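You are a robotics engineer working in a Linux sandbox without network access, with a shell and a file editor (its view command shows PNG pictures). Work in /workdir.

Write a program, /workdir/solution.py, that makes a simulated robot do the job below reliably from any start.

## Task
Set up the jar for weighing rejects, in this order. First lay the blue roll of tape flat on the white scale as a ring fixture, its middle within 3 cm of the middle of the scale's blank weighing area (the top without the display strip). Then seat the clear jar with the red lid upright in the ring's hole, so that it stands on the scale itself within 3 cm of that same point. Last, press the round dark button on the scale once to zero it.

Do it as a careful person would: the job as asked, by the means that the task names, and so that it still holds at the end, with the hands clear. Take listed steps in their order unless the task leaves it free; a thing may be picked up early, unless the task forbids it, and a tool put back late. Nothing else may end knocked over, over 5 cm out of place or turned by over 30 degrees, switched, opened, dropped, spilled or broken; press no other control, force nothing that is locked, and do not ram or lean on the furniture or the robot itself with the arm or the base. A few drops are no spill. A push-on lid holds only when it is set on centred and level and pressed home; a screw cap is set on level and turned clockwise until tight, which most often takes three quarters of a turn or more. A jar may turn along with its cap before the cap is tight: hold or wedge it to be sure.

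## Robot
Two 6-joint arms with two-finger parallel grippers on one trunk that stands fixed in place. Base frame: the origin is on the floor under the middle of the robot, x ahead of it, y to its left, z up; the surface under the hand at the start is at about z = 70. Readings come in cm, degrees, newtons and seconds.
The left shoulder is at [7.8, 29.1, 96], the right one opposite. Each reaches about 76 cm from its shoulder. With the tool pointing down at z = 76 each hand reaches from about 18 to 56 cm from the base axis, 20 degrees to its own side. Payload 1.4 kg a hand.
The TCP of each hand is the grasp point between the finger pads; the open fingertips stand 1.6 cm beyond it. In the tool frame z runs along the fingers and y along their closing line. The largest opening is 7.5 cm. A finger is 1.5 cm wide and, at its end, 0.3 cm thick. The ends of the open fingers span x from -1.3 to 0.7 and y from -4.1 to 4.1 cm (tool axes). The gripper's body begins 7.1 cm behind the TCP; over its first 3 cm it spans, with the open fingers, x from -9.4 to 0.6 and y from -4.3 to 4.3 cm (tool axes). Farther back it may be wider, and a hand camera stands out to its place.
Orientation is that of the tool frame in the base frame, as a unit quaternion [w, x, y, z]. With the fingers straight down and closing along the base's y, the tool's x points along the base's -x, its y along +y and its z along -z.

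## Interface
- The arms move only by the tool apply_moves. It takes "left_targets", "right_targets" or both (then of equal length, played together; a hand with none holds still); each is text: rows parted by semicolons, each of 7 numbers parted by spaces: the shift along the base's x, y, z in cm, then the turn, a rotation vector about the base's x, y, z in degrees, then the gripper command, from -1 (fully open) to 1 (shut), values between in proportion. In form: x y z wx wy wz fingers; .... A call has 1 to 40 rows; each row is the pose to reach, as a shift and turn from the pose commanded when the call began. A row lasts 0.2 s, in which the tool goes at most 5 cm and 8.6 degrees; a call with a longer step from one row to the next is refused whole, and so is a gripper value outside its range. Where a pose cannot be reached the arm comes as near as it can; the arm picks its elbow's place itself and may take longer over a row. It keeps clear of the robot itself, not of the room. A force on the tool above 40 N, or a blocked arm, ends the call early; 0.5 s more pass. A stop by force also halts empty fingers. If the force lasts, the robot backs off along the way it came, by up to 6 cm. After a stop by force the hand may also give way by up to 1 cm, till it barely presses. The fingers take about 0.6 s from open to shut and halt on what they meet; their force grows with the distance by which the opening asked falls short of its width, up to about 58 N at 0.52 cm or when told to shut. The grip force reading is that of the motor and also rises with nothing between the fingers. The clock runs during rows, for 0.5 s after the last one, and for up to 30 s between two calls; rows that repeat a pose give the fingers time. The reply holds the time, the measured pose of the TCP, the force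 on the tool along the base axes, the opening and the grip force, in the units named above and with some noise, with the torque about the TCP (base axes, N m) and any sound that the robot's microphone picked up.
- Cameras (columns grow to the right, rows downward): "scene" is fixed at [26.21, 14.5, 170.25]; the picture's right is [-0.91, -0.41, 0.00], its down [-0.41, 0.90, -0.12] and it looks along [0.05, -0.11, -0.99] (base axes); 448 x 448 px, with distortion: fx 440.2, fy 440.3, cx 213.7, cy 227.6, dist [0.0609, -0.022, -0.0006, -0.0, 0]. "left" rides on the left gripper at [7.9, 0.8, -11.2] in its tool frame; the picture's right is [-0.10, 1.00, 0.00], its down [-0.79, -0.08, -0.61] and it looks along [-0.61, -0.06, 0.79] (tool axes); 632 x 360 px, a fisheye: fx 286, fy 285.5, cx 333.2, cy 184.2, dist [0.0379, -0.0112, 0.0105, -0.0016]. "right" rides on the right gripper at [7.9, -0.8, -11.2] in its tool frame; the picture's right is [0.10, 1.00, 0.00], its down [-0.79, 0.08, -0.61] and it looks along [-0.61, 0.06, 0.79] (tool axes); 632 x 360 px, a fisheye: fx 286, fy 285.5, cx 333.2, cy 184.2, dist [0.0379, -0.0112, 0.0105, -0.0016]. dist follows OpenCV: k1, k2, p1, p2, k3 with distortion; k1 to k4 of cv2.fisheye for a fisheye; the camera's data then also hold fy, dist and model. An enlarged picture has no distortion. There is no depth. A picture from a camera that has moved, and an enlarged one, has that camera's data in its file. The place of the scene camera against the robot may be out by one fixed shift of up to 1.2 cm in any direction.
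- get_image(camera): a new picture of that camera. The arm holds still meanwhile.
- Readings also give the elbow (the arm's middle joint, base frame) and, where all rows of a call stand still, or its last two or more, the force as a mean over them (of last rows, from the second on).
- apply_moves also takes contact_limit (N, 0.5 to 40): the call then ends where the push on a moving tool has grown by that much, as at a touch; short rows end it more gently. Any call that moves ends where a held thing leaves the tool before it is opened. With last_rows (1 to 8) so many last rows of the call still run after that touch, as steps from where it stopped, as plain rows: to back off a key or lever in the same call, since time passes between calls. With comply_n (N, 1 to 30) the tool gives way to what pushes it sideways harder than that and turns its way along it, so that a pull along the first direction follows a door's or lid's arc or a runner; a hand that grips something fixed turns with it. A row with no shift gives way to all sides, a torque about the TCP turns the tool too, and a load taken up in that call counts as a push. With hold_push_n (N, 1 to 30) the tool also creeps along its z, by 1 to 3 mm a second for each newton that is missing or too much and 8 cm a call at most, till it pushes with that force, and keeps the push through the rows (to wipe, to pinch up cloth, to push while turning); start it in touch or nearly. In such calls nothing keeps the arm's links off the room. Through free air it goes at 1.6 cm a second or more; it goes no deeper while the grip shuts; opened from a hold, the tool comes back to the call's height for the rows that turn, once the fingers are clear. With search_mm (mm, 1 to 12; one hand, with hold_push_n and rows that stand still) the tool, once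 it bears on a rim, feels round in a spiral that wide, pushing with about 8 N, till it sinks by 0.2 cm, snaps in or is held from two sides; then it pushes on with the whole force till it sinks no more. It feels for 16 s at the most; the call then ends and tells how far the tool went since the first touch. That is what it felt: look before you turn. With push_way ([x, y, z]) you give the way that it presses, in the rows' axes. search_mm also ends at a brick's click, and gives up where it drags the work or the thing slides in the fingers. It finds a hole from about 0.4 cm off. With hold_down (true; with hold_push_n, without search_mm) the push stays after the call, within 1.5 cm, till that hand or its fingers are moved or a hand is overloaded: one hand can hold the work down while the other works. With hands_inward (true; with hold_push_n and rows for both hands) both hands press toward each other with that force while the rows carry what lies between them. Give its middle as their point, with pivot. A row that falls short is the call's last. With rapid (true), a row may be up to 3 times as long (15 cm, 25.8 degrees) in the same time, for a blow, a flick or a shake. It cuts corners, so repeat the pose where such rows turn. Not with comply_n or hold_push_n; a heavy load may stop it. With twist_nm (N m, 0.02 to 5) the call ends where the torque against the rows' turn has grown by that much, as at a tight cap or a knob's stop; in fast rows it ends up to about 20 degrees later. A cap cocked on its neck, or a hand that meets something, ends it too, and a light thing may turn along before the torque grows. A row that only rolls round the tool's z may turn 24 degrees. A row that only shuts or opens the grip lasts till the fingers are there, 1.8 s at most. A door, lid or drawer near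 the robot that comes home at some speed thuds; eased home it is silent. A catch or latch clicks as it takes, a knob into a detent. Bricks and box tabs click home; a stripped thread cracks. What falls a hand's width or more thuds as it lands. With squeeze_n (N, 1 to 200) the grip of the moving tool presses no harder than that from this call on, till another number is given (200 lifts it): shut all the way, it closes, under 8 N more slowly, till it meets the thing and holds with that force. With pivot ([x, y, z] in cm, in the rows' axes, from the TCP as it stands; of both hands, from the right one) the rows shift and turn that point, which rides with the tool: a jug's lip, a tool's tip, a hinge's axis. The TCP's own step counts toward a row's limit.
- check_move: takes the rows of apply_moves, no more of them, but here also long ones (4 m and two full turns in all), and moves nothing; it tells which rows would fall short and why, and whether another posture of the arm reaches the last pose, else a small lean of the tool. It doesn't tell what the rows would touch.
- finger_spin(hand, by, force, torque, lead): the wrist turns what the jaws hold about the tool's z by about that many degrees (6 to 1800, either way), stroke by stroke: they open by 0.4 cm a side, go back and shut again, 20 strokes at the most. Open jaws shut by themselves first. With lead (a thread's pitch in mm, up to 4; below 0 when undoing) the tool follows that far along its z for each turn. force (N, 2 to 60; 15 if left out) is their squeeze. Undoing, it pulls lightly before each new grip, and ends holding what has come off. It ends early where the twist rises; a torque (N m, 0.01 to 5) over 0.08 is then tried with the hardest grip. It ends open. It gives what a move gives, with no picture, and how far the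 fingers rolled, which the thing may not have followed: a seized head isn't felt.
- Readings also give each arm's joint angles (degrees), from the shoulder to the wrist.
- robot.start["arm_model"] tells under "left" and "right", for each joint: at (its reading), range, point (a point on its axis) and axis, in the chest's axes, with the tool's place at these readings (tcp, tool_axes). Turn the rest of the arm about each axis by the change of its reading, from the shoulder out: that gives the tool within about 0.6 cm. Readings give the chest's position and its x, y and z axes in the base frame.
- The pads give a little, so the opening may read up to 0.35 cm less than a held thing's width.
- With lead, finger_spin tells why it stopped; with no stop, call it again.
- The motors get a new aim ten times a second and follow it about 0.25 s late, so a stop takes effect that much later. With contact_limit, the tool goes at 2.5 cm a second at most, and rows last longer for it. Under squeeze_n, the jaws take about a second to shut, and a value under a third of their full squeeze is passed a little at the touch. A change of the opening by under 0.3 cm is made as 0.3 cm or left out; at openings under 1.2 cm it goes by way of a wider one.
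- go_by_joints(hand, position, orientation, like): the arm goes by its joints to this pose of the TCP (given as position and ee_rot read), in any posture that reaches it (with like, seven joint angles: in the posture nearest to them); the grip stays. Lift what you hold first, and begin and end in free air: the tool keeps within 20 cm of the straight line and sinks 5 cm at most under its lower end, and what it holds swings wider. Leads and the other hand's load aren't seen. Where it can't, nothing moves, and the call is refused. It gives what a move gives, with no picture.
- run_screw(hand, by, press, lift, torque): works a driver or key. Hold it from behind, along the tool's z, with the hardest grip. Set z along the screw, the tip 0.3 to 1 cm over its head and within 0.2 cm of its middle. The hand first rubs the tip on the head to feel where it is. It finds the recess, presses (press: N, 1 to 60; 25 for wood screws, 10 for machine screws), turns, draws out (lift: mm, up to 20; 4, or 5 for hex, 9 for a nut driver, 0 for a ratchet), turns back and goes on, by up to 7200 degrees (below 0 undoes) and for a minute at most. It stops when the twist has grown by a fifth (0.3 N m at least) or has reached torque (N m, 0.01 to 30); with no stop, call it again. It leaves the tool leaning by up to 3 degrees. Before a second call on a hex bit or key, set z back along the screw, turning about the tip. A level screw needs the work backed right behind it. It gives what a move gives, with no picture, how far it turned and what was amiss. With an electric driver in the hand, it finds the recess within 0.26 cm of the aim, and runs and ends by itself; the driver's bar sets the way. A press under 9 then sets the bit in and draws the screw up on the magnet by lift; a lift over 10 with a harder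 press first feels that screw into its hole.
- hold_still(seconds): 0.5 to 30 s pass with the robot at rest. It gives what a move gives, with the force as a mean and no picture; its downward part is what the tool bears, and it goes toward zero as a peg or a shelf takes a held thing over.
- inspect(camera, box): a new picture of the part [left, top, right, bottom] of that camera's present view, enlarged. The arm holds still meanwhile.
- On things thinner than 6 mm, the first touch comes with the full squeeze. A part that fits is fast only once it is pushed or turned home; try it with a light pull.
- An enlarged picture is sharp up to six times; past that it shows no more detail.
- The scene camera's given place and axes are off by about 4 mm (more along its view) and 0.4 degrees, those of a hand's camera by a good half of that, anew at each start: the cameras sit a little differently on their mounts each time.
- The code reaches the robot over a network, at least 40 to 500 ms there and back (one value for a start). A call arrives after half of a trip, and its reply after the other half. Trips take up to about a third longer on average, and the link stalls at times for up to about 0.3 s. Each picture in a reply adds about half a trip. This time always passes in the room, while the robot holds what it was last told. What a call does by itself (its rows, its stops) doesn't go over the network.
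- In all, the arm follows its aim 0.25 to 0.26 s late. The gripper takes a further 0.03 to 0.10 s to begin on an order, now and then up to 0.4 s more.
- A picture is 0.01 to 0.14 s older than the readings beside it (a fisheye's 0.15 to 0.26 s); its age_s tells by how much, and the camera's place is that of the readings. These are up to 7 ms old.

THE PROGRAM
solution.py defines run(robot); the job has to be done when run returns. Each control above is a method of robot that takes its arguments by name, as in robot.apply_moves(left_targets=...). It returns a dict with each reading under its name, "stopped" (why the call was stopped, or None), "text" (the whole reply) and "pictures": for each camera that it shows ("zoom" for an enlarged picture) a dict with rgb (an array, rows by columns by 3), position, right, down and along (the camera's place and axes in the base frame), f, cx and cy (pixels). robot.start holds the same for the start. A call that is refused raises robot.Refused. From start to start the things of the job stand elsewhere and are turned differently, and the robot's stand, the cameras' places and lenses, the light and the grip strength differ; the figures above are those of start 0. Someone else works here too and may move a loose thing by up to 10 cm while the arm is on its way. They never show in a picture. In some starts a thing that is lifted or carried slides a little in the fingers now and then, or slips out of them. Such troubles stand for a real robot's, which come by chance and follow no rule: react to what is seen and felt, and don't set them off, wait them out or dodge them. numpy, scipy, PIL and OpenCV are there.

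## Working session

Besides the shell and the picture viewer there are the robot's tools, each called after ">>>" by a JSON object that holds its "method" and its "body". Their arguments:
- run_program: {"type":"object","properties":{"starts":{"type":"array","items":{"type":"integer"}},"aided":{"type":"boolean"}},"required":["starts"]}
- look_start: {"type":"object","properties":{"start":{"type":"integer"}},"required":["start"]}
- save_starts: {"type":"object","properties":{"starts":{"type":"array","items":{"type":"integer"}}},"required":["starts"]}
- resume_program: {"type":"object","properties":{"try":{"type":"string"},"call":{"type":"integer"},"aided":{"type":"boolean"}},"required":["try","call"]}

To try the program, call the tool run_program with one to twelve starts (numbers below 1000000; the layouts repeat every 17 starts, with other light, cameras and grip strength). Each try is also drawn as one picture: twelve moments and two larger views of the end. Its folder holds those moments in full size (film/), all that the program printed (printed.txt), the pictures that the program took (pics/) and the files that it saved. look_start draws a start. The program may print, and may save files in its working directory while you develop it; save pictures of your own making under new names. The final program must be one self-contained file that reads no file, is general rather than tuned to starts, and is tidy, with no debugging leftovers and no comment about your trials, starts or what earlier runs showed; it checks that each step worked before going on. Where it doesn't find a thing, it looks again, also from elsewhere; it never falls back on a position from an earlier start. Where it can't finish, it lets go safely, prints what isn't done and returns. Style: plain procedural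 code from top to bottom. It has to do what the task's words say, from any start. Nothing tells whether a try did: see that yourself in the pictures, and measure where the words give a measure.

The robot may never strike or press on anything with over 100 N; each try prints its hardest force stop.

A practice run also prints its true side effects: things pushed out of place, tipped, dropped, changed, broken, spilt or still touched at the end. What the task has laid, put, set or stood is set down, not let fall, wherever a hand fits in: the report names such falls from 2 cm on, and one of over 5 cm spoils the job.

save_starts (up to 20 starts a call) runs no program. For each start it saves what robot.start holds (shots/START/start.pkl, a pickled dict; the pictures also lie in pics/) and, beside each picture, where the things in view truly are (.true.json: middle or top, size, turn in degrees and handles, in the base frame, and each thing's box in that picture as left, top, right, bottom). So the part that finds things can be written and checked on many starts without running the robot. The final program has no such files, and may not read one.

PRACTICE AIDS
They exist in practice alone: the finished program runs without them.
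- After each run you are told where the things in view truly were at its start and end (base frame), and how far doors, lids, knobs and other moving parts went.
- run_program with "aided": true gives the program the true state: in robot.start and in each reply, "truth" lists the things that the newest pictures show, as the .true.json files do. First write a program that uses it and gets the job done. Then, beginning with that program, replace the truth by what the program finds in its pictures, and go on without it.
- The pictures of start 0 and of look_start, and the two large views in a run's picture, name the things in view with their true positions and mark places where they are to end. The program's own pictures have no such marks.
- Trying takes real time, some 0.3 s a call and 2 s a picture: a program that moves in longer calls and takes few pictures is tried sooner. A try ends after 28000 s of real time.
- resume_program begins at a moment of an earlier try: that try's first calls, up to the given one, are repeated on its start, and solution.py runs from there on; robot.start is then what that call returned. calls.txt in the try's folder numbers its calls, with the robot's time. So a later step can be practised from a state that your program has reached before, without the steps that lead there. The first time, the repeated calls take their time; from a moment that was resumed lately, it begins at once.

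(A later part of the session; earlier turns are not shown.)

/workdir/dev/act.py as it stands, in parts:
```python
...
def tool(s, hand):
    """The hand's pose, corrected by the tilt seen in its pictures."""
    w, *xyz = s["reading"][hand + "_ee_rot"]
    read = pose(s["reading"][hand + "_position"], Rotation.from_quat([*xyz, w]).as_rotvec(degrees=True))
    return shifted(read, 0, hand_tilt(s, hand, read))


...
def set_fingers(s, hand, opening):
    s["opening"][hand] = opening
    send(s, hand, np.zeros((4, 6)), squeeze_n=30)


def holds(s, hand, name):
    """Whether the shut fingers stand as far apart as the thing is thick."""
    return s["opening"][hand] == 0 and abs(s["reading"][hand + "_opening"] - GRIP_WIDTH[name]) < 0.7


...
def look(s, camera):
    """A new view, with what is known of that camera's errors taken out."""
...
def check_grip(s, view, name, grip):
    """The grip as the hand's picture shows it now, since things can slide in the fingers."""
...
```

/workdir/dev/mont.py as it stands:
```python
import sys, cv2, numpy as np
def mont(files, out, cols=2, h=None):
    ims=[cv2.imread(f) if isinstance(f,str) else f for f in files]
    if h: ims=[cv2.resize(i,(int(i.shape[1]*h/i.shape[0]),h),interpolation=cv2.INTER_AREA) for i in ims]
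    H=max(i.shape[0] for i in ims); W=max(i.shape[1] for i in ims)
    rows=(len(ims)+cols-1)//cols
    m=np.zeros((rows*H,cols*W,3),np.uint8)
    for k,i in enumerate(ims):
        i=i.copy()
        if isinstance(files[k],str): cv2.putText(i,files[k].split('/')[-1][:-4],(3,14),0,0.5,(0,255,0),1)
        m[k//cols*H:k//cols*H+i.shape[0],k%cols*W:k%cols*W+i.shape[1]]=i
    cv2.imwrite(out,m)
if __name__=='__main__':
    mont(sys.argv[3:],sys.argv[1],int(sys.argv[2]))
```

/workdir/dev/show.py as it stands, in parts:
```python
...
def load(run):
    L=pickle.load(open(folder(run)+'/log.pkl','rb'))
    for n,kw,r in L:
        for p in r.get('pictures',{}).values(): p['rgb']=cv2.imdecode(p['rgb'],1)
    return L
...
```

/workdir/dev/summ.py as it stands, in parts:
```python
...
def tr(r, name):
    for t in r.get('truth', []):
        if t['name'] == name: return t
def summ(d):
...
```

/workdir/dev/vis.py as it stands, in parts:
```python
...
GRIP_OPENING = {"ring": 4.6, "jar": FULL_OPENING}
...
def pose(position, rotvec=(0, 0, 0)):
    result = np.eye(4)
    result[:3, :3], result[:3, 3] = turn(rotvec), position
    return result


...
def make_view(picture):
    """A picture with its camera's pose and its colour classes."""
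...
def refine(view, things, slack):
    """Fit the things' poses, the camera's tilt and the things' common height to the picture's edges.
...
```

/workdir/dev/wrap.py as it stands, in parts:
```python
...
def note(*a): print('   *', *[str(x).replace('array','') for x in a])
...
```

```bash
cd /workdir; cat dev/act.py; cat dev/wrap.py; cat dev/summ.py; cat dev/lines.py; cat dev/show.py; ls; ls dev
```

```text
# ---- Arms ----

def bearing(s, hand, place):
    """Direction from the hand's shoulder to a pose."""
    return heading(place[:2, 3] - s["arms"][hand]["point"][0][:2])


def hand_tilt(s, hand, place):
    """How the hand truly tilts against its readings at a pose; the tilt swings round with the arm."""
    return turn([0, 0, bearing(s, hand, place)]) @ s["tilt"][hand]


def tool(s, hand):
    """The hand's pose, corrected by the tilt seen in its pictures."""
    w, *xyz = s["reading"][hand + "_ee_rot"]
    read = pose(s["reading"][hand + "_position"], Rotation.from_quat([*xyz, w]).as_rotvec(degrees=True))
    return shifted(read, 0, hand_tilt(s, hand, read))


def as_read(s, hand, place):
    """The orientation that the readings give when the hand is truly at this pose."""
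    return Rotation.from_matrix(shifted(place, 0, -hand_tilt(s, hand, place))[:3, :3])


def pointing_down(position, yaw):
    return pose(position, [0, 0, yaw]) @ pose(0, [0, 180, 0])


def send(s, hand, rows, **options):
    """Run rows of shifts and turns. Gives whether they ran to their end."""
    fingers = 1 - 2 * s["opening"][hand] / FULL_OPENING
    text = "; ".join(" ".join(f"{value:.3f}" for value in (*row, fingers)) for row in rows)
    s["reading"] = s["robot"].apply_moves(**{hand + "_targets": text}, **options)
    return not s["reading"]["stopped"]


def move(s, hand, goal, step=3.0):
    """One straight move, at most step a row."""
    here = tool(s, hand)
    spin = (as_read(s, hand, goal) * as_read(s, hand, here).inv()).as_rotvec(degrees=True)
    way = np.r_[goal[:3, 3] - here[:3, 3], spin]
    count = int(np.clip(np.ceil(max(np.linalg.norm(way[:3]) / step, np.linalg.norm(spin) / 6)), 1, 39))
    return send(s, hand, [way * min(k / count, 1) for k in range(1, count + 2)])


def settle(s, hand, goal, within, step=3.0):
    """Come to rest at a pose. Small errors of height are left, as the joints' friction makes reversals coarse."""
    here = tool(s, hand)
    if Rotation.from_matrix(goal[:3, :3].T @ here[:3, :3]).magnitude() > np.radians(120):
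        middle = pose((here[:3, 3] + goal[:3, 3]) / 2)
        if not move(s, hand, pointing_down(middle[:3, 3], bearing(s, hand, middle)), step):
            return False
    aim = goal
    for _ in range(4):
        if not move(s, hand, aim, step):
            return False
        here = tool(s, hand)
        above = here[2, 3] - goal[2, 3]
        if apart(here, goal) < within and abs(above) < 0.5 + within:
            return True
        aim = raised(goal, above - 0.05) if abs(above) < 0.5 else goal
    return apart(here, goal) < within + 0.5 and abs(above) < 1.5


def lower(s, hand, goal, rises):
    """Go down through these heights over the goal. False if something holds the hand up on the way."""
    for rise in rises:
        if not move(s, hand, raised(goal, rise), step=0.6) or tool(s, hand)[2, 3] > goal[2, 3] + max(rise, 0) + 1.0:
            return False
    return True


def set_fingers(s, hand, opening):
    s["opening"][hand] = opening
    send(s, hand, np.zeros((4, 6)), squeeze_n=30)


def holds(s, hand, name):
    """Whether the shut fingers stand as far apart as the thing is thick."""
    return s["opening"][hand] == 0 and abs(s["reading"][hand + "_opening"] - GRIP_WIDTH[name]) < 0.7


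def park(s, hand, lookout=LOOKOUTS[0]):
    """Lift the hand clear and take it to its own side of the table, open."""
    here = tool(s, hand)
    if here[2, 3] < TABLE_Z + 14:
        move(s, hand, raised(here, TABLE_Z + 16 - here[2, 3]), step=2.0)
    s["opening"][hand] = FULL_OPENING
    goal = pointing_down(np.multiply(lookout, [1, 1 if hand == "left" else -1, 1]), 0)
    if apart(here, goal) > 3 or here[2, 3] < goal[2, 3] - 3:
        settle(s, hand, goal, 2.5, step=4.0)


# ---- Choosing a hand and a grip ----

def strain(s, hand, place):
    """How near its joint limits the arm comes at this pose: 0 at ease, OUT_OF_REACH beyond them."""
    model = s["arms"][hand]
    angles, (low, high) = np.array(model["at"], float), np.array(model["range"]).T
    position, rotation = place[:3, 3] - s["reading"]["chest position"], as_read(s, hand, place).as_matrix()
    for _ in range(20):
        link, points, axes = np.eye(4), [], []
        steps = turn(np.array(model["axis"]) * (angles - model["at"])[:, None])
        for point, axis, step in zip(np.array(model["point"]), model["axis"], steps):
            points.append(placed(point, link))
            axes.append(link[:3, :3] @ axis)
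            link[:3, 3], link[:3, :3] = placed(point - step @ point, link), link[:3, :3] @ step
        tcp, axes = placed(np.array(model["tcp"]), link), np.array(axes)
        spin = Rotation.from_matrix(rotation @ model["tool_axes"] @ link[:3, :3].T).as_rotvec()
        error = np.r_[position - tcp, 15 * spin]
        if np.linalg.norm(error) < 0.1:
            return np.sum(np.maximum(JOINT_MARGINS - np.minimum(angles - low, high - angles), 0))
        jacobian = np.r_[np.cross(axes, tcp - points).T, 15 * axes.T]
        change = np.degrees(jacobian.T @ np.linalg.solve(jacobian @ jacobian.T + np.eye(6), error))
        angles = np.clip(angles + np.clip(change, -25, 25), low, high)
    return OUT_OF_REACH


def crowding(things, place, opening):
    """How far the hand at this pose comes within a safe distance of the things."""
    half = opening / 2 + 0.4
    hull = [[0, side * half, z] for side in (-1, 1) for z in (TIP, 0)]
    hull += [[x, side * (half + 1.2), -3.5] for side in (-1, 1) for x in (0.6, -3.5)]
    hull += [[x, y, -7.1] for x in (0.6, -4.4, -9.4) for y in (-5.5, 0, 5.5)] + [[7.9, 0, -9.0], [10.0, 0, -10.0]]
    points, total = placed(np.array(hull), place), 0.0
    for name, thing in things.items():
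        x, y, z = placed(points, np.linalg.inv(thing)).T
        if name == "scale":
            gaps = np.maximum(beside_scale(thing, points), z - SCALE_H + 1.5)
        else:
            gaps = np.maximum(np.hypot(x, y) - RADIUS[name], np.maximum(z - HEIGHT[name], -z))
        total += max(0.0, 1.5 - np.min(gaps))
    return total


def best_turn(s, hand, name, place, grip):
    """The thing's pose, turned about its own axis as suits this grip best: (effort, pose)."""
    others = {n: p for n, p in s["things"].items() if n != name and (n == "scale" or apart(p, place) > 3)}
    best = (OUT_OF_REACH, place)
    for yaw in range(0, 360, 15):
        turned = place @ pose(0, [0, 0, yaw])
        hand_pose = turned @ grip
        twist = abs((heading(hand_pose[:, 1]) + 90 - bearing(s, hand, hand_pose)) % 360 - 180)
        if twist < 135 and hand_pose[2, 2] < -0.5:
            effort = 0.25 * twist + 60 * abs(hand_pose[2, 1]) + 40 * crowding(others, hand_pose, GRIP_OPENING[name])
            for rise in (0, 8):
                effort += strain(s, hand, raised(hand_pose, rise)) if effort < best[0] else 0
            best = min(best, (effort, turned), key=lambda choice: choice[0])
    return best


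def plan_carry(s, name, goal):
    """The hand and the grip with which a thing is best taken to the goal; None if there is none."""
    place = s["things"][name]
    best = (OUT_OF_REACH, None)
    for hand in HANDS:
        for lean in (0, 10, 20) if is_upright(place) else (55, -50):
            for aside in (-1, 1) if name == "ring" else (0,):
                grip = pose([0, 0, GRIP_HEIGHT[name]], [0, 180 - lean, 0])
                grip = grip @ pose([PAD_OFFSET[name], aside * (RING_R + HOLE_R) / 2, 0])
                effort, turned = best_turn(s, hand, name, place, grip)
                effort += abs(lean)
                if effort < best[0]:
                    effort += best_turn(s, hand, name, goal, grip)[0]
                    best = min(best, (effort, (hand, np.linalg.inv(place) @ turned @ grip)), key=lambda choice: choice[0])
    note('plan', name, best[0], best[1] and best[1][0], best[1] and (place @ best[1][1])[:3, 1:].T)
    return best[1]


def is_upright(place):
    return place[2, 2] > 0.8


# ---- Looking ----

def look(s, camera):
    """A new view, with what is known of that camera's errors taken out."""
    view = {**make_view(s["robot"].get_image(camera=camera)["pictures"][camera]), "camera": camera}
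    if camera in HANDS:
        here, mounts = tool(s, camera), s["mounts"][camera]
        view = tilted({**view, "pivot": here[:3, 3]}, hand_tilt(s, camera, here)[:2])
        mount = measure_mount(view, here) if s["reading"][camera + "_opening"] > FULL_OPENING - 0.05 else None
        if mount is not None:
            mounts.append(mount)
        if mounts:
            view["pose"] = shifted(view["pose"], here[:3, :3] @ np.median(mounts, axis=0))
    return view


def locate(s, view, names):
    """Poses of the scale and the named things, as far as the view fixes them. Also learns a hand's tilt."""
    camera, known = view["camera"], s["things"].get("scale")
    rough = {"scale": spot_scale(view, known)}
    scale = known if rough["scale"] is None else rough["scale"]
    rough.update({name: spot_round(view, name, scale) for name in names})
    levelled = camera in s["levelled"]
    sight = 2 * (view["pose"][2, 3] - TABLE_Z) if levelled else np.inf
    rough = {name: place for name, place in rough.items() if place is not None and apart(place, view["pose"]) < sight}
    slack = {"scale": [50, 50, 0, 0, 0, 50], "ring": [50, 50, 0, 0, 0, 0], "jar": [50, 50, 0, 0, 0, 0]}
    if camera in HANDS and "ring" in rough:
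        if scale is not None and -1 < beside_scale(scale, rough["ring"][:3, 3]) < RING_R:
            slack["ring"][2:5] = 1, 8, 8
        if "jar" in rough and apart(rough["jar"], rough["ring"]) < RING_R + 1:
            slack["jar"][2] = 2
    while rough:
        if camera == "scene":
            slack["view"] = [0, 0, 1.0]
        else:
            slack["view"] = [0, 0, 0.4] if list(rough) == ["jar"] else [0.7, 0.7, 0.4] if levelled else [4, 4, 0.4]
        found, tilt, firmness = refine(view, rough, slack)
        weakest = min(firmness, key=firmness.get)
        if firmness[weakest] < 0.25:
            note('weak', weakest, rough[weakest][:3, 3], found[weakest][:3, 3], round(firmness[weakest], 2))
            del rough[weakest]
            continue
        if "scale" in found and known is None:
            found["scale"] = face_scale(tilted(view, tilt), found["scale"])
        if camera in HANDS:
            s["tilt"][camera] += turn([0, 0, -bearing(s, camera, tool(s, camera))]) @ [*tilt, 0]
            s["levelled"] |= {camera} if firmness.get("scale", 0) > 0.4 else set()
        note(camera, s["tilt"].get(camera, ''), {n: (p[:3, 3], round(heading(p[:, 0]), 1) if n == 'scale' else round(np.degrees(np.arccos(min(p[2, 2], 1)))), round(firmness[n], 2)) for n, p in found.items()})
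        return found
    note(camera, 'nothing')
    return {}


def survey(s):
    """Find all three things anew with the hands out of the way, from further lookouts if one is missing."""
    s["things"] = {}
    for lookout in LOOKOUTS:
        for hand in HANDS:
            park(s, hand, lookout)
        for camera in ("scene", *HANDS):
            s["things"] = {**locate(s, look(s, camera), ("ring", "jar")), **s["things"]}
        if len(s["things"]) == 3:
            return True
    return False


def check_grip(s, view, name, grip):
    """The grip as the hand's picture shows it now, since things can slide in the fingers."""
    here = tool(s, view["camera"])
    lean = 5 if name == "ring" else 0
    slack = {"view": [0, 0, 0], name: [2, 2, 2, lean, lean, 0]}
    found, _, firmness = refine(view, {name: here @ np.linalg.inv(grip)}, slack)
    note('held', name, (np.linalg.inv(here) @ found[name])[:3, 2:].T, round(firmness[name], 2))
    return np.linalg.inv(found[name]) @ here if firmness[name] > 0.2 else grip


def reads_zero(s):
    """Whether the display's figures are as short as "0 g", in an enlarged picture."""
    scale, step = s["things"]["scale"], 0.05
    middle = project(look(s, "scene"), placed(DISPLAY, scale))[0]
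    box = np.r_[middle - 38, middle + 38].astype(int).tolist()
    view = make_view(s["robot"].inspect(camera="scene", box=box)["pictures"]["zoom"])
    cells = np.stack(np.meshgrid(np.arange(-0.6, 0.6, step), np.arange(-3.4, 3.4, step), [0.0]), -1)[:, :, 0]
    patch = sample(view["shade"]["grey"], project(view, placed(DISPLAY + cells.reshape(-1, 3), scale)).reshape(*cells.shape[:2], 2))
    ink = cv2.morphologyEx(patch, cv2.MORPH_BLACKHAT, np.ones((11, 1), np.uint8)).max(axis=1)
    length = np.ptp(np.flatnonzero(ink >= 0.5 * ink.max())) * step
    note('display', length, ink.max())
    return 2.3 < length < 3.5


# ---- Steps of the job ----

def pick(s, hand, name, grip):
    """Home in on a thing with the hand's camera and take hold of it. Gives the grip as it came out, or None."""
    place, clear = s["things"][name], HEIGHT[name] + TIP - GRIP_HEIGHT[name]
    for rise, within, surprise in ((13, 1.5, 7), (clear + 3.5, 0.6, 2.5), (clear + 1.6, 0.3, 1.2)):
        if not settle(s, hand, raised(place @ grip, rise), within):
            return None
        seen = locate(s, look(s, hand), ("ring", "jar")).get(name)
        if seen is None or apart(seen, place) > surprise or is_upright(seen) != is_upright(place):
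            return None
        place, s["opening"][hand] = seen, GRIP_OPENING[name]
    if not settle(s, hand, raised(place @ grip, clear + 0.6), 0.2) or not lower(s, hand, place @ grip, (clear / 2, 0)):
        return None
    note('before grip', tool(s, hand)[:3, 3] - (place @ grip)[:3, 3])
    grip = np.linalg.inv(place) @ tool(s, hand)
    set_fingers(s, hand, 0)
    if not holds(s, hand, name):
        set_fingers(s, hand, GRIP_OPENING[name])
        return None
    s["things"][name] = place
    return check_grip(s, look(s, hand), name, grip)


def travel_height(s, name, start, goal):
    """How high a carried thing's foot has to be to clear what lies near its way."""
    way = np.linspace(start[:3, 3], goal[:3, 3], 30)
    top = TABLE_Z + SCALE_H
    for other in set(HEIGHT) - {name}:
        place = s["things"][other]
        if np.min(np.linalg.norm((way - place[:3, 3])[:, :2], axis=1)) < RING_R + JAR_R + 3:
            top = max(top, place[2, 3] + HEIGHT[other])
    return top + 3


def set_down(s, hand, name, grip, goal, onto=None):
    """Take the held thing to the goal and lower it until it stands. Gives whether it does.

    onto names the thing that the goal lies on; the hand's camera then homes in on that.
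    """
    here, rim = tool(s, hand), RING_H if onto == "ring" else 0
    height = travel_height(s, name, here, goal)
    if not move(s, hand, raised(here, height + GRIP_HEIGHT[name] - here[2, 3]), step=1.5):
        return False
    grip = check_grip(s, look(s, hand), name, grip)
    goal = best_turn(s, hand, name, goal, grip)[1].copy()
    rise, found = height - goal[2, 3], onto is None
    for back in (0, 7, -7):
        if not settle(s, hand, raised(goal, rise) @ grip @ pose([back, 0, 0]), 1.0, step=2.0):
            return False
        view = look(s, hand)
        grip = check_grip(s, view, name, grip)
        seen = locate(s, view, ("ring",) if onto == "ring" else ()) if onto else {}
        if onto in seen:
            goal[:3, 3], found = placed(PAN, seen["scale"]) if onto == "scale" else seen["ring"][:3, 3], True
        if found:
            break
    if not found or not settle(s, hand, raised(goal, rise) @ grip, 1.0, step=2.0):
        return False
    for _ in range(3):
        if not settle(s, hand, raised(goal, rim + 1.7) @ grip, 0.3):
            return False
        view = look(s, hand)
        grip = check_grip(s, view, name, grip)
        if onto == "ring":
            goal[:3, 3] = locate(s, view, ("ring",)).get("ring", goal)[:3, 3]
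        if not settle(s, hand, raised(goal, rim + 0.8) @ grip, 0.2):
            return False
        if lower(s, hand, goal @ grip, (1.0, -0.4) if rim else (-0.4,)):
            note('down', tool(s, hand)[:3, 3] - (goal @ grip)[:3, 3])
            return holds(s, hand, name)
        note('held up', tool(s, hand)[:3, 3] - (goal @ grip)[:3, 3])
        if not holds(s, hand, name):
            return False
    return False


def carry(s, name, goal, onto=None):
    """Move a thing to the goal. If it cannot be set down there, it goes back to where it was taken from."""
    plan = plan_carry(s, name, goal)
    if plan is None:
        return
    hand, grip = plan[0], pick(s, plan[0], name, plan[1])
    if grip is None:
        return
    if not set_down(s, hand, name, grip, goal, onto) and holds(s, hand, name):
        set_down(s, hand, name, grip, resting(s["things"]["scale"], name, s["things"][name][:2, 3]))
    if holds(s, hand, name):
        set_fingers(s, hand, GRIP_OPENING[name])
        move(s, hand, raised(tool(s, hand), 2.0), step=1.0)


def press_button(s):
    """Press the button once with shut fingers. Gives whether it clicked."""
    button, others = placed(BUTTON, s["things"]["scale"]), {name: s["things"][name] for name in HEIGHT}
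    choices = []
    for hand in HANDS:
        for twist in range(-90, 91, 15):
            goal = pointing_down(button + [0, 0, TIP], bearing(s, hand, pose(button)) + twist)
            effort = sum(strain(s, hand, raised(goal, rise)) for rise in (0, 10))
            choices.append((effort + 40 * crowding(others, goal, 0) + 0.25 * abs(twist), hand, goal))
    _, hand, goal = min(choices, key=lambda choice: choice[0])
    s["opening"][hand], sightings = 0, 0
    for rise, within in ((12, 1.5), (4.5, 0.6), (2.2, 0.3)):
        if not settle(s, hand, raised(goal, rise), within):
            return False
        seen = locate(s, look(s, hand), ("ring",))
        if "scale" in seen:
            goal[:3, 3], sightings = placed(BUTTON, seen["scale"]) + [0, 0, TIP], sightings + 1
    if sightings < 2 or not settle(s, hand, raised(goal, 1.0), 0.2):
        return False
    going, clicked = move(s, hand, raised(goal, -1.0), step=0.6), False
    for _ in range(6):
        clicked = "click" in str(s["reading"].get("heard"))
        note('press', tool(s, hand)[:3, 3] - goal[:3, 3])
        going = going and send(s, hand, [[0, 0, -0.6, 0, 0, 0]] * 2)
        if clicked or not going:
            break
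    clicked |= "click" in str(s["reading"].get("heard"))
    move(s, hand, raised(goal, 12))
    return clicked


def arrange(s):
    """Bring the ring and then the jar to their places, looking anew after each move. Gives what is not done."""
    home = None
    for rounds_left in range(8, -1, -1):
        if not survey(s):
            return "could not find the " + " and the ".join({"scale", "ring", "jar"} - set(s["things"]))
        scale, ring, jar = (s["things"][name] for name in ("scale", "ring", "jar"))
        pan, home = pose(placed(PAN, scale)), pose([*jar[:2, 3], TABLE_Z]) if home is None else home
        seated = is_upright(jar) and apart(jar, ring) < 1.2
        if seated and max(apart(ring, pan), apart(jar, pan)) < 2.5:
            return None
        laid = apart(ring, pan) < 1.8
        if not rounds_left:
            return "the jar is not seated in the ring" if laid else "the ring is not laid on the scale"
        in_the_way = min(apart(jar, pan), apart(jar, ring)) < RING_R + JAR_R + 1
        if not is_upright(jar) or (in_the_way and not laid):
            carry(s, "jar", home)
        elif not laid:
            carry(s, "ring", pan, onto="scale")
        else:
            carry(s, "jar", ring, onto="ring")


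def run(robot):
    s = {"robot": robot, "reading": robot.start, "arms": robot.start["arm_model"], "things": {}, "levelled": set(),
         "opening": dict.fromkeys(HANDS, FULL_OPENING), "tilt": {hand: np.zeros(3) for hand in HANDS},
         "mounts": {hand: [] for hand in HANDS}}
    trouble = arrange(s)
    if trouble:
        print(f"Not done: {trouble}; the scale is not zeroed.")
        return
    note('zero before', reads_zero(s))
    for _ in range(3):
        clicked = press_button(s)
        if not survey(s):
            break
        if reads_zero(s) or clicked:
            print("Done.")
            return
    print("Not done: the scale is not zeroed.")


import pickle as _pickle
np.set_printoptions(precision=2, suppress=True, linewidth=220, legacy='1.25')
def note(*a): print('   *', *[str(x).replace('array','') for x in a])
class _Log:
    def __init__(self, robot):
        self.r = robot; self.start = robot.start; self.Refused = robot.Refused; self.log = [('start', {}, robot.start)]
    def __getattr__(self, name):
        f = getattr(self.r, name)
        def call(**kw):
            r = f(**kw); self.log.append((name, kw, r)); n = len(self.log) - 1
            if name == 'apply_moves':
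                h = 'left' if 'left_targets' in kw else 'right'
                rows = kw[h + '_targets'].split(';')
                print(n, 't%.1f' % r['time'], h[0], len(rows), 'by', np.array(rows[-1].split(), float), {k: v for k, v in kw.items() if 'targets' not in k} or '', '->', np.array(r[h + '_position']), 'F', r[h + '_wrist_force'], 'op', r[h + '_opening'], r[h + '_gripper_force'], r['stopped'] or '', [(k, v) for k, v in r.items() if 'sound' in k or 'heard' in k] or '')
            else:
                tr = [(t['name'][-4:], t['centre'], t['tilt']) for t in r.get('truth', []) if t['name'] in ('masking tape', 'reject jar')] + [('btn', t['now']) for t in r.get('truth', []) if 'tare' in t['name']]
                print(n, name, kw, tr or '')
            return r
        return call
_run = run
def run(robot):
    w = _Log(robot)
    try: _run(w)
    finally:
        for n, kw, r in w.log:
            for p in r.get('pictures', {}).values(): p['rgb'] = cv2.imencode('.png', p['rgb'])[1]
        _pickle.dump(w.log, open('log.pkl', 'wb'))
        print(' ' * 3000)
"""One line a try: events from the logs (and from the truth, where aided)."""
import sys, glob, pickle, re, numpy as np
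np.set_printoptions(precision=1, suppress=True, linewidth=200, legacy='1.25')
def tr(r, name):
    for t in r.get('truth', []):
        if t['name'] == name: return t
def summ(d):
    L = pickle.load(open(d + '/log.pkl', 'rb'))
    out = []; last = {}; rd = L[0][2]; was = {}
    for i, (n, kw, r) in enumerate(L):
        if 'left_position' in r: rd = r
        if r.get('heard'): out.append((i, f"{r['heard']}"))
        if r.get('stopped'): out.append((i, "STOP " + re.sub(r'.*hand\): ', '', r['stopped'])[:30]))
        for name in ('masking tape', 'reject jar', 'kitchen scale'):
            t = tr(r, name)
            if not t: continue
            c = np.array(t['centre'])
            held = any(np.linalg.norm(c - rd[h + '_position']) < (7 if 'tape' in name else 4) and rd[h + '_gripper_force'] > 5 and (1 < rd[h + '_opening'] < 3 if 'tape' in name else rd[h + '_opening'] > 5) for h in ('left', 'right'))
            if held:
                if t['tilt'] > 3 and t['tilt'] > was.get(name, 0) + 1: out.append((i, f"held {name[-4:]} tilt {t['tilt']}"))
                was[name] = max(t['tilt'], was.get(name, 0))
            else:
                if name in last and np.linalg.norm(c - last[name]) > 0.45:
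                    out.append((i, f"{'let' if name in was else 'MOVED'} {name[-4:]} {c - last[name]} tilt {t['tilt']}"))
                was.pop(name, None)
            last[name] = c
    n = 0; end = ''
    for l in open(d + '/printed.txt'):
        m = re.match(r'(\d+) ', l)
        if m: n = int(m.group(1))
        elif re.match(r'\s+\* (held up|zero before True)', l): out.append((n, l.strip()[2:]))
        elif l.strip() and not l.startswith(' '): end += l.strip()[:100]
    e = L[-1][2]; fin = ''
    if tr(e, 'kitchen scale pan') and tr(e, 'reject jar') and tr(e, 'masking tape'):
        p = np.array(tr(e, 'kitchen scale pan')['top'][:2])
        fin = ' '.join('%.1f@%.1f' % (np.linalg.norm(tr(e, k)['centre'][:2] - p), tr(e, k)['centre'][2]) for k in ('masking tape', 'reject jar'))
    print(d.split('/')[-1], len(L), 'calls', '%.0fs' % rd['time'], fin, end, ' | '.join(f'{i} {x}' for i, x in sorted(out)))
for a in sys.argv[1:]:
    pat = f'runs/{int(a.split("_")[0]):03d}_start' + (a.split('_')[1] if '_' in a else '*')
    for d in sorted(glob.glob(pat), key=lambda x: int(x.split('start')[1])): summ(d)
import sys, re
sys.path.insert(0,'dev')
from show import folder
a,b=int(sys.argv[2]),int(sys.argv[3]); n=0
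for l in open(folder(sys.argv[1])+'/printed.txt'):
    m=re.match(r'(\d+) ',l)
    if m: n=int(m.group(1))
    if a<=n<=b and l.strip():
        l=re.sub(r'stopped in row (\d+) \(\w+ hand\): the force on the tool changed.*',r'TOUCH\1',l)
        l=l.replace("get_image {'camera': ",'img ').replace("{'contact_limit': ",'cl').replace(", ('btn', -0.0)","")
        print(re.sub(r' +',' ',l.rstrip())[:210])
import sys, pickle, cv2, numpy as np, glob
sys.path.insert(0,'dev')
from mont import mont
def folder(run):
    run=str(run)
    if '_' in run:
        a,b=run.split('_'); return f'runs/{int(a):03d}_start{b}'
    return glob.glob(f'runs/{int(run):03d}_*')[0]
def load(run):
    L=pickle.load(open(folder(run)+'/log.pkl','rb'))
    for n,kw,r in L:
        for p in r.get('pictures',{}).values(): p['rgb']=cv2.imdecode(p['rgb'],1)
    return L
if __name__=='__main__':
    L=load(sys.argv[1]); ims=[]
    for a in sys.argv[3:]:
        im=list(L[int(a)][2]['pictures'].values())[0]['rgb'][:,:,::-1].copy()
        cv2.putText(im,a,(4,18),0,0.6,(0,255,0),2); ims.append(im)
    mont(ims,'pics/m1.png',int(sys.argv[2]),h=360)
dev
pics
runs
shots
solution.py
start0
act.py
base.py
e1.py
lines.py
mont.py
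show.py
summ.py
t_arm.py
t_bias.py
t_col.py
t_fric.py
t_geo.py
t_lying.py
t_reach.py
t_seq.py
t_tip.py
t_tip2.py
t_vis.py
v1
vis.py
wrap.py
```

```bash
cd /workdir; python dev/lines.py 9_17 42 75
```

```text
42 t48.7 l 7 by [14.32 4.45 -5.93 1.72 -7.3 14.52 -1. ] -> [45.03 36.18 89.22] F [-5.0, -1.1, -0.8] op 7.5 0.1
43 img 'left'} [('tape', [47.1, 2.3, 73.0], 0), (' jar', [45.7, 36.7, 74.4], 0)]
 * left [-0.74 -2.4 0. ] {'scale': (([45.34, 1.86, 69.83]), 0.7, 0.31), 'ring': (([47.54, 2.07, 71.63]), 0, 0.84), 'jar': (([45.56, 36.61, 69.83]), 0, 0.93)}
44 t50.4 l 3 by [ 0.24 0.35 -5.24 0.6 -0.56 0.9 -1. ] -> [45.72 36.69 84.4 ] F [0.3, -0.7, 3.1] op 7.5 0.1
45 img 'left'} [('tape', [47.1, 2.3, 73.0], 0), (' jar', [45.7, 36.7, 74.4], 0)]
 * left [-0.84 -2.16 0. ] {'scale': (([45.34, 1.9 , 69.84]), 1.1, 0.3), 'ring': (([47.57, 2.03, 71.64]), 0, 0.5), 'jar': (([45.54, 36.6 , 69.84]), 0, 1.0)}
46 t51.8 l 2 by [-0.47 -0.17 -2.32 0.14 0.67 0.07 -1. ] -> [45.25 36.67 81.95] F [-0.3, -0.8, 1.8] op 7.5 0.0
47 img 'left'} [('tape', [47.1, 2.3, 73.0], 0), (' jar', [45.7, 36.7, 74.4], 0)]
 * left [-1.02 -1.88 0. ] {'scale': (([45.31, 1.78, 69.86]), 1.5, 0.3), 'ring': (([47.59, 1.84, 71.66]), 0, 0.35), 'jar': (([45.48, 36.55, 69.86]), 0, 0.97)}
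48 t53.3 l 2 by [-0.05 -0.19 -0.84 0.22 -0.17 -0.07 -1. ] -> [45.26 36.63 81.18] F [0.2, 1.2, 1.6] op 7.5 0.0
49 t55.1 l 6 by [-0.06 -0.15 -2.92 -0.24 0.01 -0.45 -1. ] -> [45.14 36.48 78.34] F [-0.5, 0.3, 1.4] op 7.5 0.1
50 t56.8 l 5 by [ 0.06 -0. -2.33 -0.21 -0.23 -0.33 -1. ] -> [45.34 36.49 76.05] F [1.1, 0.6, 2.0] op 7.5 0.1
 * before grip [0.14 0.01 0.04]
51 t58.8 l 4 by [0. 0. 0. 0. 0. 0. 1.] {'squeeze_n': 30} -> [45.36 36.46 75.98] F [-0.7, 0.1, 2.4] op 6.13 27.7
52 img 'left'} [('tape', [47.1, 2.3, 73.0], 0), (' jar', [45.7, 36.8, 74.4], 0)]
 * held jar [[-0.17 0. -0.98]
 [ 0.71 0.03 6.56]] 0.23
53 t61.1 l 7 by [0. 0. 7.57 0. 0. 0. 1. ] -> [44.56 36.34 82.13] F [-0.6, 0.1, -2.6] op 6.13 28.0
54 img 'left'} [('tape', [47.1, 2.3, 73.0], 0), (' jar', [44.8, 36.7, 80.5], 2)]
 * held jar [[-0.17 0. -0.98]
 [ 0.64 0.02 6.68]] 0.25
55 t65.6 l 18 by [ 2.07 -33.86 1.91 -0.59 -1.52 -44.91 1. ] -> [47.17 2.65 85.08] F [-6.8, 4.8, -1.0] op 6.13 27.8
56 img 'left'} [('tape', [47.1, 2.3, 73.0], 0), (' jar', [47.3, 2.2, 83.3], 1)]
 * held jar [[-0.17 0. -0.98]
 [ 1.02 0.06 5.82]] 0.14
 * weak scale [45.5 2. 70. ] [45.05 2.05 70.03] 0.22
 * left [-0.54 -1.69 0. ] {'ring': (([47.22, 2.44, 71.86]), 0, 0.4)}
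57 t67.0 l 2 by [-0.42 0.04 -1.03 0.41 1.06 -0.43 1. ] -> [46.89 2.71 84.19] F [1.8, -2.1, 1.3] op 6.13 28.1
58 t68.0 l 2 by [-0.14 -0.02 -1.44 0.2 0.41 0.02 1. ] -> [46.73 2.69 82.88] F [0.7, 0.8, 1.7] op 6.13 28.1
59 img 'left'} [('tape', [47.1, 2.3, 73.0], 0), (' jar', [46.8, 2.3, 81.0], 1)]
 * held jar [[-0.17 0. -0.98]
 [ 1.1 0.13 5.81]] 0.26
 * left [-0.23 -2.06 0. ] {'scale': (([45.08, 2.16, 70. ]), 0.7, 0.26), 'ring': (([47.27, 2.45, 71.8 ]), 0, 0.51)}
60 t69.5 l 2 by [ 0.54 -0.4 -1.86 -0.15 0.25 0.14 1. ] -> [46.85 2.49 80.59] F [-11.0, 7.5, -0.9] op 6.13 28.5
61 t70.5 l 2 by [ 0.41 -0.2 -0.05 -0.86 -0.62 0.23 1. ] -> [47.45 1.98 80.67] F [0.6, 0.1, 0.0] op 6.13 27.7
62 t71.6 l 2 by [-0.18 0.31 -0.05 0.64 0.53 0.21 1. ] -> [47.29 2.11 80.64] F [-1.1, 1.1, 0.8] op 6.13 28.3
63 t73.3 l 5 by [-0.03 0.18 -1.92 0.09 -0.17 0.28 1. ] -> [47.5 2.11 80.2 ] F [2.0, -1.8, 5.9] op 6.13 28.0
 * held up [ 0.24 -0.18 2.48]
64 t74.3 l 2 by [-0.23 0.18 1.72 0.71 0.73 -0.05 1. ] -> [46.9 2.56 80.34] F [-2.3, 1.5, -0.6] op 6.13 28.6
65 t75.3 l 2 by [ 0.36 -0.27 1.58 -0.67 -0.92 -0.22 1. ] -> [47.26 2.32 81.42] F [0.4, -1.0, -0.1] op 6.13 27.9
66 img 'left'} [('tape', [47.1, 2.3, 73.0], 0), (' jar', [47.2, 1.8, 79.5], 1)]
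 * held jar [[-0.17 0. -0.98]
 [ 1.09 0.1 5.79]] 0.18
 * weak scale [45.5 2. 70. ] [45.26 2.24 70.09] 0.22
 * left [-0.03 -1.78 0. ] {'ring': (([47.43, 2.57, 71.93]), 0, 0.52)}
67 t76.8 l 2 by [ 0.16 0.09 -0.28 -0.63 -0.54 -0.21 1. ] -> [47.28 2.41 80.78] F [4.8, -3.0, -1.3] op 6.13 28.2
68 t78.5 l 5 by [ 0.14 0. -1.94 -0.35 -0.25 0.27 1. ] -> [47.87 2.07 80.33] F [2.4, -1.9, 3.1] op 6.13 28.4
 * held up [ 0.45 -0.34 2.49]
69 t79.5 l 2 by [-0.45 0.34 1.71 0.78 1.23 -0.01 1. ] -> [46.95 2.8 80.63] F [-7.0, 3.7, -1.0] op 6.13 27.6
70 t80.6 l 2 by [ 0.47 -0.39 1.41 -0.91 -1.06 0.01 1. ] -> [47.48 2.42 81.96] F [-0.7, 0.5, -2.5] op 6.13 28.3
71 img 'left'} [('tape', [47.1, 2.2, 73.0], 0), (' jar', [47.4, 1.8, 80.1], 1)]
 * held jar [[-0.17 0. -0.98]
 [ 1.11 0.11 5.8 ]] 0.19
 * weak scale [45.5 2. 70. ] [45.28 2.33 70.07] 0.23
 * left [ 0.08 -1.59 0. ] {'ring': (([47.47, 2.66, 71.91]), 0, 0.51)}
72 t82.0 l 2 by [-0.02 0.08 -0.84 -0.3 -0.42 -0.07 1. ] -> [47.49 2.42 81.16] F [5.2, -4.0, -0.4] op 6.13 28.2
73 t83.6 l 5 by [-0.03 0.08 -2.34 0.07 0.08 -0.04 1. ] -> [47.51 2.45 80.05] F [3.9, -3.0, 2.4] op 6.13 28.5
 * held up [ 0.05 -0.05 2.23]
74 t85.1 l 4 by [0. 0. 3.5 0. 0. 0. 1. ] -> [47.29 2.64 81.79] F [-0.1, 0.1, -2.5] op 6.13 28.5
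75 img 'left'} [('tape', [47.1, 2.2, 73.0], 0), (' jar', [47.2, 2.0, 79.9], 1)]
 * held jar [[-0.17 0. -0.98]
 [ 1.11 0.1 5.77]] 0.22
```

```bash
cd /workdir; python dev/show.py 9_17 2 51 54 59 66; python - <<'E'
import sys; sys.path.insert(0,'dev')
from show import load
L=load('9_17')
for i,(n,kw,r) in enumerate(L[:80]):
    if n=='get_image' and i>40: print(i,kw)
print(L[59][2].keys())
for t in L[59][2]['truth']: print(t)
E
```

```text
41 {'camera': 'right'}
43 {'camera': 'left'}
45 {'camera': 'left'}
47 {'camera': 'left'}
52 {'camera': 'left'}
54 {'camera': 'left'}
56 {'camera': 'left'}
59 {'camera': 'left'}
66 {'camera': 'left'}
71 {'camera': 'left'}
75 {'camera': 'left'}
77 {'camera': 'left'}
dict_keys(['stopped', 'text', 'taken', 'truth', 'pictures'])
{'name': 'masking tape', 'centre': [47.1, 2.3, 73.0], 'size': [11.2, 11.2, 2.5], 'yaw': -155.0, 'tilt': 0, 'foot_top_z': [71.8, 74.3]}
{'name': 'kitchen scale pan', 'top': [46.8, 2.0, 71.8], 'size': [14.6, 14.0], 'yaw': -90.0}
{'name': 'reject jar', 'centre': [46.8, 2.3, 81.0], 'size': [6.4, 6.4, 8.8], 'yaw': -165.0, 'tilt': 1, 'foot_top_z': [76.6, 85.5]}
{'name': 'kitchen scale tare button', 'centre': [36.4, -3.5, 71.9], 'handles': [[36.4, -3.5, 72.1]], 'moves': 'slides', 'axis': [0.0, 0.0, -1.0], 'now': -0.0, 'shut_open': [0.0, 0.2]}
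{'name': 'jar lid', 'centre': [46.9, 2.3, 85.0], 'size': [5.4, 5.4, 1.5], 'yaw': -165.0, 'tilt': 1, 'foot_top_z': [84.2, 85.8]}
{'name': 'kitchen scale', 'centre': [45.0, 2.0, 70.9], 'size': [17.0, 22.0, 1.8], 'yaw': -90.0, 'tilt': 0, 'foot_top_z': [70.0, 71.8]}
{'name': 'rubber stamp', 'centre': [63.0, 22.0, 73.4], 'size': [5.2, 2.9, 6.9], 'yaw': -95.0, 'tilt': 0, 'foot_top_z': [70.0, 76.9]}
{'name': 'finished cord lock', 'centre': [75.9, -12.2, 70.8], 'size': [2.4, 1.6, 0.8], 'yaw': -132.0, 'tilt': 0, 'foot_top_z': [70.4, 71.2]}
{'name': 'cord lock button', 'centre': [76.3, -12.6, 70.8], 'moves': 'slides', 'axis': [-0.74, 0.67, 0.0], 'now': -0.0, 'shut_open': [0.0, 0.3]}
{'name': 'cord lock button', 'centre': [75.1, -16.2, 70.8], 'moves': 'slides', 'axis': [0.94, 0.33, 0.0], 'now': -0.0, 'shut_open': [0.0, 0.3]}
{'name': 'finished cord lock', 'centre': [75.7, -16.0, 70.8], 'size': [2.4, 1.6, 0.8], 'yaw': 109.0, 'tilt': 0, 'foot_top_z': [70.4, 71.2]}
{'name': 'blue parts tray', 'centre': [78.0, -16.0, 71.7], 'size': [15.0, 12.0, 3.5], 'yaw': 94.0, 'tilt': 0, 'foot_top_z': [70.0, 73.5]}
{'name': 'finished cord lock', 'centre': [80.1, -12.2, 70.8], 'size': [2.4, 1.6, 0.8], 'yaw': -84.0, 'tilt': 0, 'foot_top_z': [70.4, 71.2]}
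{'name': 'finished cord lock', 'centre': [75.8, -19.8, 70.8], 'size': [2.4, 1.6, 0.8], 'yaw': -167.0, 'tilt': 0, 'foot_top_z': [70.4, 71.2]}
{'name': 'desk lamp', 'centre': [67.5, 31.6, 92.8], 'size': [17.0, 37.4, 45.6], 'yaw': 20.0, 'tilt': 0, 'foot_top_z': [70.0, 115.6]}
{'name': 'cord lock button', 'centre': [80.7, -12.1, 70.8], 'moves': 'slides', 'axis': [-1.0, -0.1, 0.0], 'now': -0.0, 'shut_open': [0.0, 0.3]}Traceback (most recent call last):
  File "/workdir/dev/show.py", line 17, in <module>
    im=list(L[int(a)][2]['pictures'].values())[0]['rgb'][:,:,::-1].copy()
       ~~~~~~~~~~~~~~~~~~~~~~~~~~~~~~~~~~~~~~~^^^
IndexError: list index out of range
```

```bash
cd /workdir; python dev/show.py 9_17 2 52 54 59 66
```

```text
(no output)
```

View /workdir/pics/m1.png

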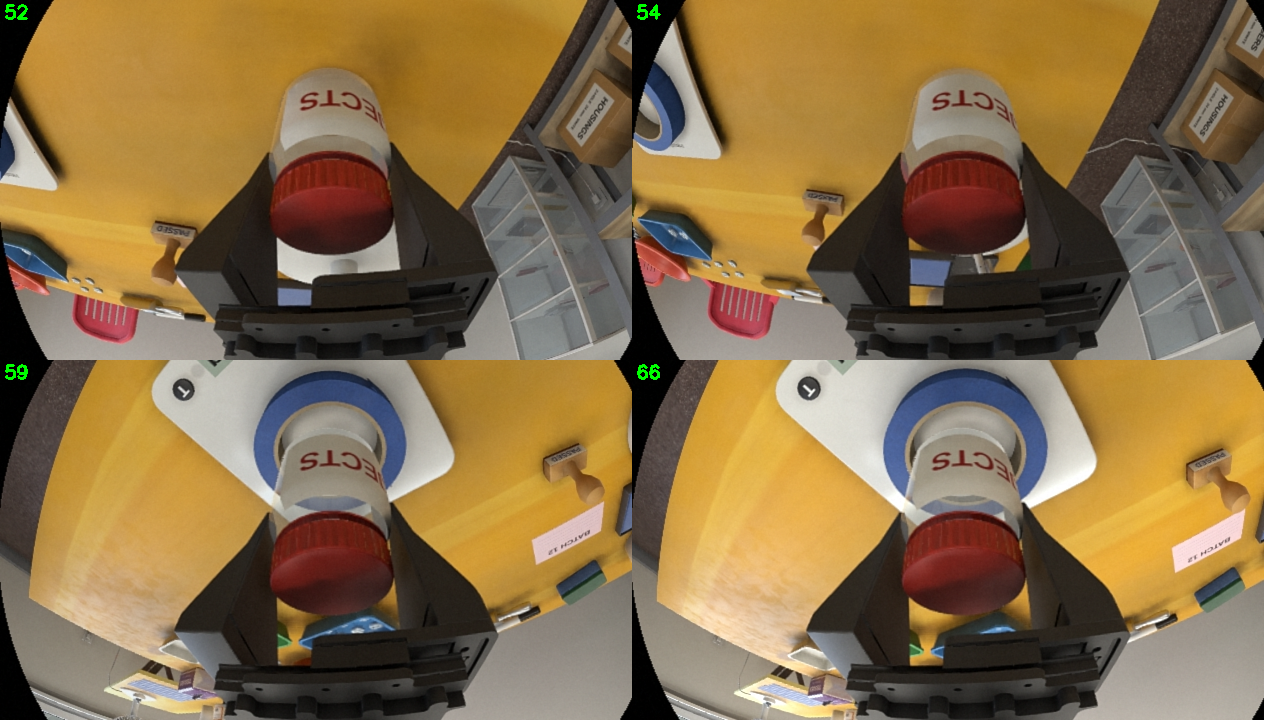

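```bash
cd /workdir; python - <<'E'
import re
p='dev/act.py'; t=open(p).read()
t=t.replace('''    lean = 5 if name == "ring" else 0
    slack = {"view": [0, 0, 0], name: [2, 2, 2, lean, lean, 0]}
''','''    slack = {"view": [0, 0, 0], "ring": [2, 2, 2, 5, 5, 0], "jar": [0, 0, 2, 0, 0, 0]}
''')
t=t.replace('''    note('held', name, (np.linalg.inv(here) @ found[name])[:3, 2:].T, round(firmness[name], 2))
    return np.linalg.inv(found[name]) @ here if firmness[name] > 0.2 else grip''','''    note('held', name, *(np.linalg.inv(here) @ found[name])[:3, 2:].T, round(firmness[name], 2))
    return np.linalg.inv(found[name]) @ here if firmness[name] > (0.2 if name == "ring" else 0.05) else grip''')
t=t.replace('''    grip = np.linalg.inv(place) @ tool(s, hand)
    set_fingers(s, hand, 0)
    if not holds(s, hand, name):
        set_fingers(s, hand, GRIP_OPENING[name])
        return None
    s["things"][name] = place
    return check_grip(s, look(s, hand), name, grip)''','''    set_fingers(s, hand, 0)
    if not holds(s, hand, name):
        set_fingers(s, hand, GRIP_OPENING[name])
        return None
    s["things"][name], here = place, tool(s, hand)
    centred = here @ pose([0, (np.linalg.inv(here) @ place @ grip)[1, 3], 0])
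    return check_grip(s, look(s, hand), name, np.linalg.inv(place) @ centred)''')
open(p,'w').write(t)
p='dev/summ.py'; t=open(p).read()
t=t.replace('''for k in ('masking tape', 'reject jar'))
''','''for k in ('masking tape', 'reject jar'))
        fin += ' d%.1f' % np.linalg.norm(np.subtract(tr(e, 'masking tape')['centre'][:2], tr(e, 'reject jar')['centre'][:2]))
''')
open(p,'w').write(t)
E
cat dev/vis.py dev/act.py dev/wrap.py > solution.py
cat > dev/t_held.py <<'E'
"""Offline: z-only lid fit on the logged held-jar pictures."""
import sys; sys.path.insert(0,'dev'); sys.path.insert(0,'.')
from show import load
import solution as S, numpy as np
for run in sys.argv[1:]:
    L=load(run); rd=L[0][2]; out=[]
    for i,(n,kw,r) in enumerate(L):
        if 'left_position' in r: rd=r
        if n=='get_image' and kw['camera']!='scene':
            h=kw['camera']
            if rd[h+'_opening']>5.5 and rd[h+'_gripper_force']>10:
                s={'reading':rd,'arms':L[0][2]['arm_model'],'tilt':{h:np.zeros(3)}}
                v={**S.make_view(r['pictures'][h]),'camera':h}
                here=S.tool(s,h); grip=S.pose([0,0,6.2],[0,170,0])@S.pose([0.3,0,0])
                f,_,firm=S.refine(v,{'jar':here@np.linalg.inv(grip)},{'view':[0,0,0],'jar':[0,0,2,0,0,0]})
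                t=[t for t in r['truth'] if t['name']=='reject jar'][0]
                out.append('%d: %.2f (true %.1f) f%.2f'%(i,here[2,3]-f['jar'][2,3],here[2,3]-t['centre'][2]+4.4,firm['jar']))
    print(run,*out,sep='  ')
E
python dev/t_held.py 9_5 9_12 9_17
```

```text
9_5  45: 7.25 (true 6.1) f0.02  47: 7.20 (true 6.1) f0.03  49: 5.87 (true 6.4) f0.02  52: 5.94 (true 6.4) f0.01  57: 7.05 (true 6.4) f0.05
9_12  43: 6.48 (true 6.0) f0.06  45: 6.52 (true 6.1) f0.12  47: 6.38 (true 6.3) f0.05  50: 6.50 (true 6.4) f0.05
9_17  52: 6.66 (true 6.0) f0.01  54: 6.67 (true 6.0) f0.01  56: 6.36 (true 6.2) f0.01  59: 6.61 (true 6.3) f0.00  66: 6.36 (true 6.3) f0.01  71: 6.37 (true 6.3) f0.01  75: 6.35 (true 6.3) f0.01  77: 6.69 (true 6.0) f0.01  80: 6.66 (true 6.0) f0.01  102: 6.42 (true 5.9) f0.02  104: 6.46 (true 6.0) f0.00  106: 6.27 (true 6.2) f0.01  109: 6.30 (true 6.2) f0.01
```

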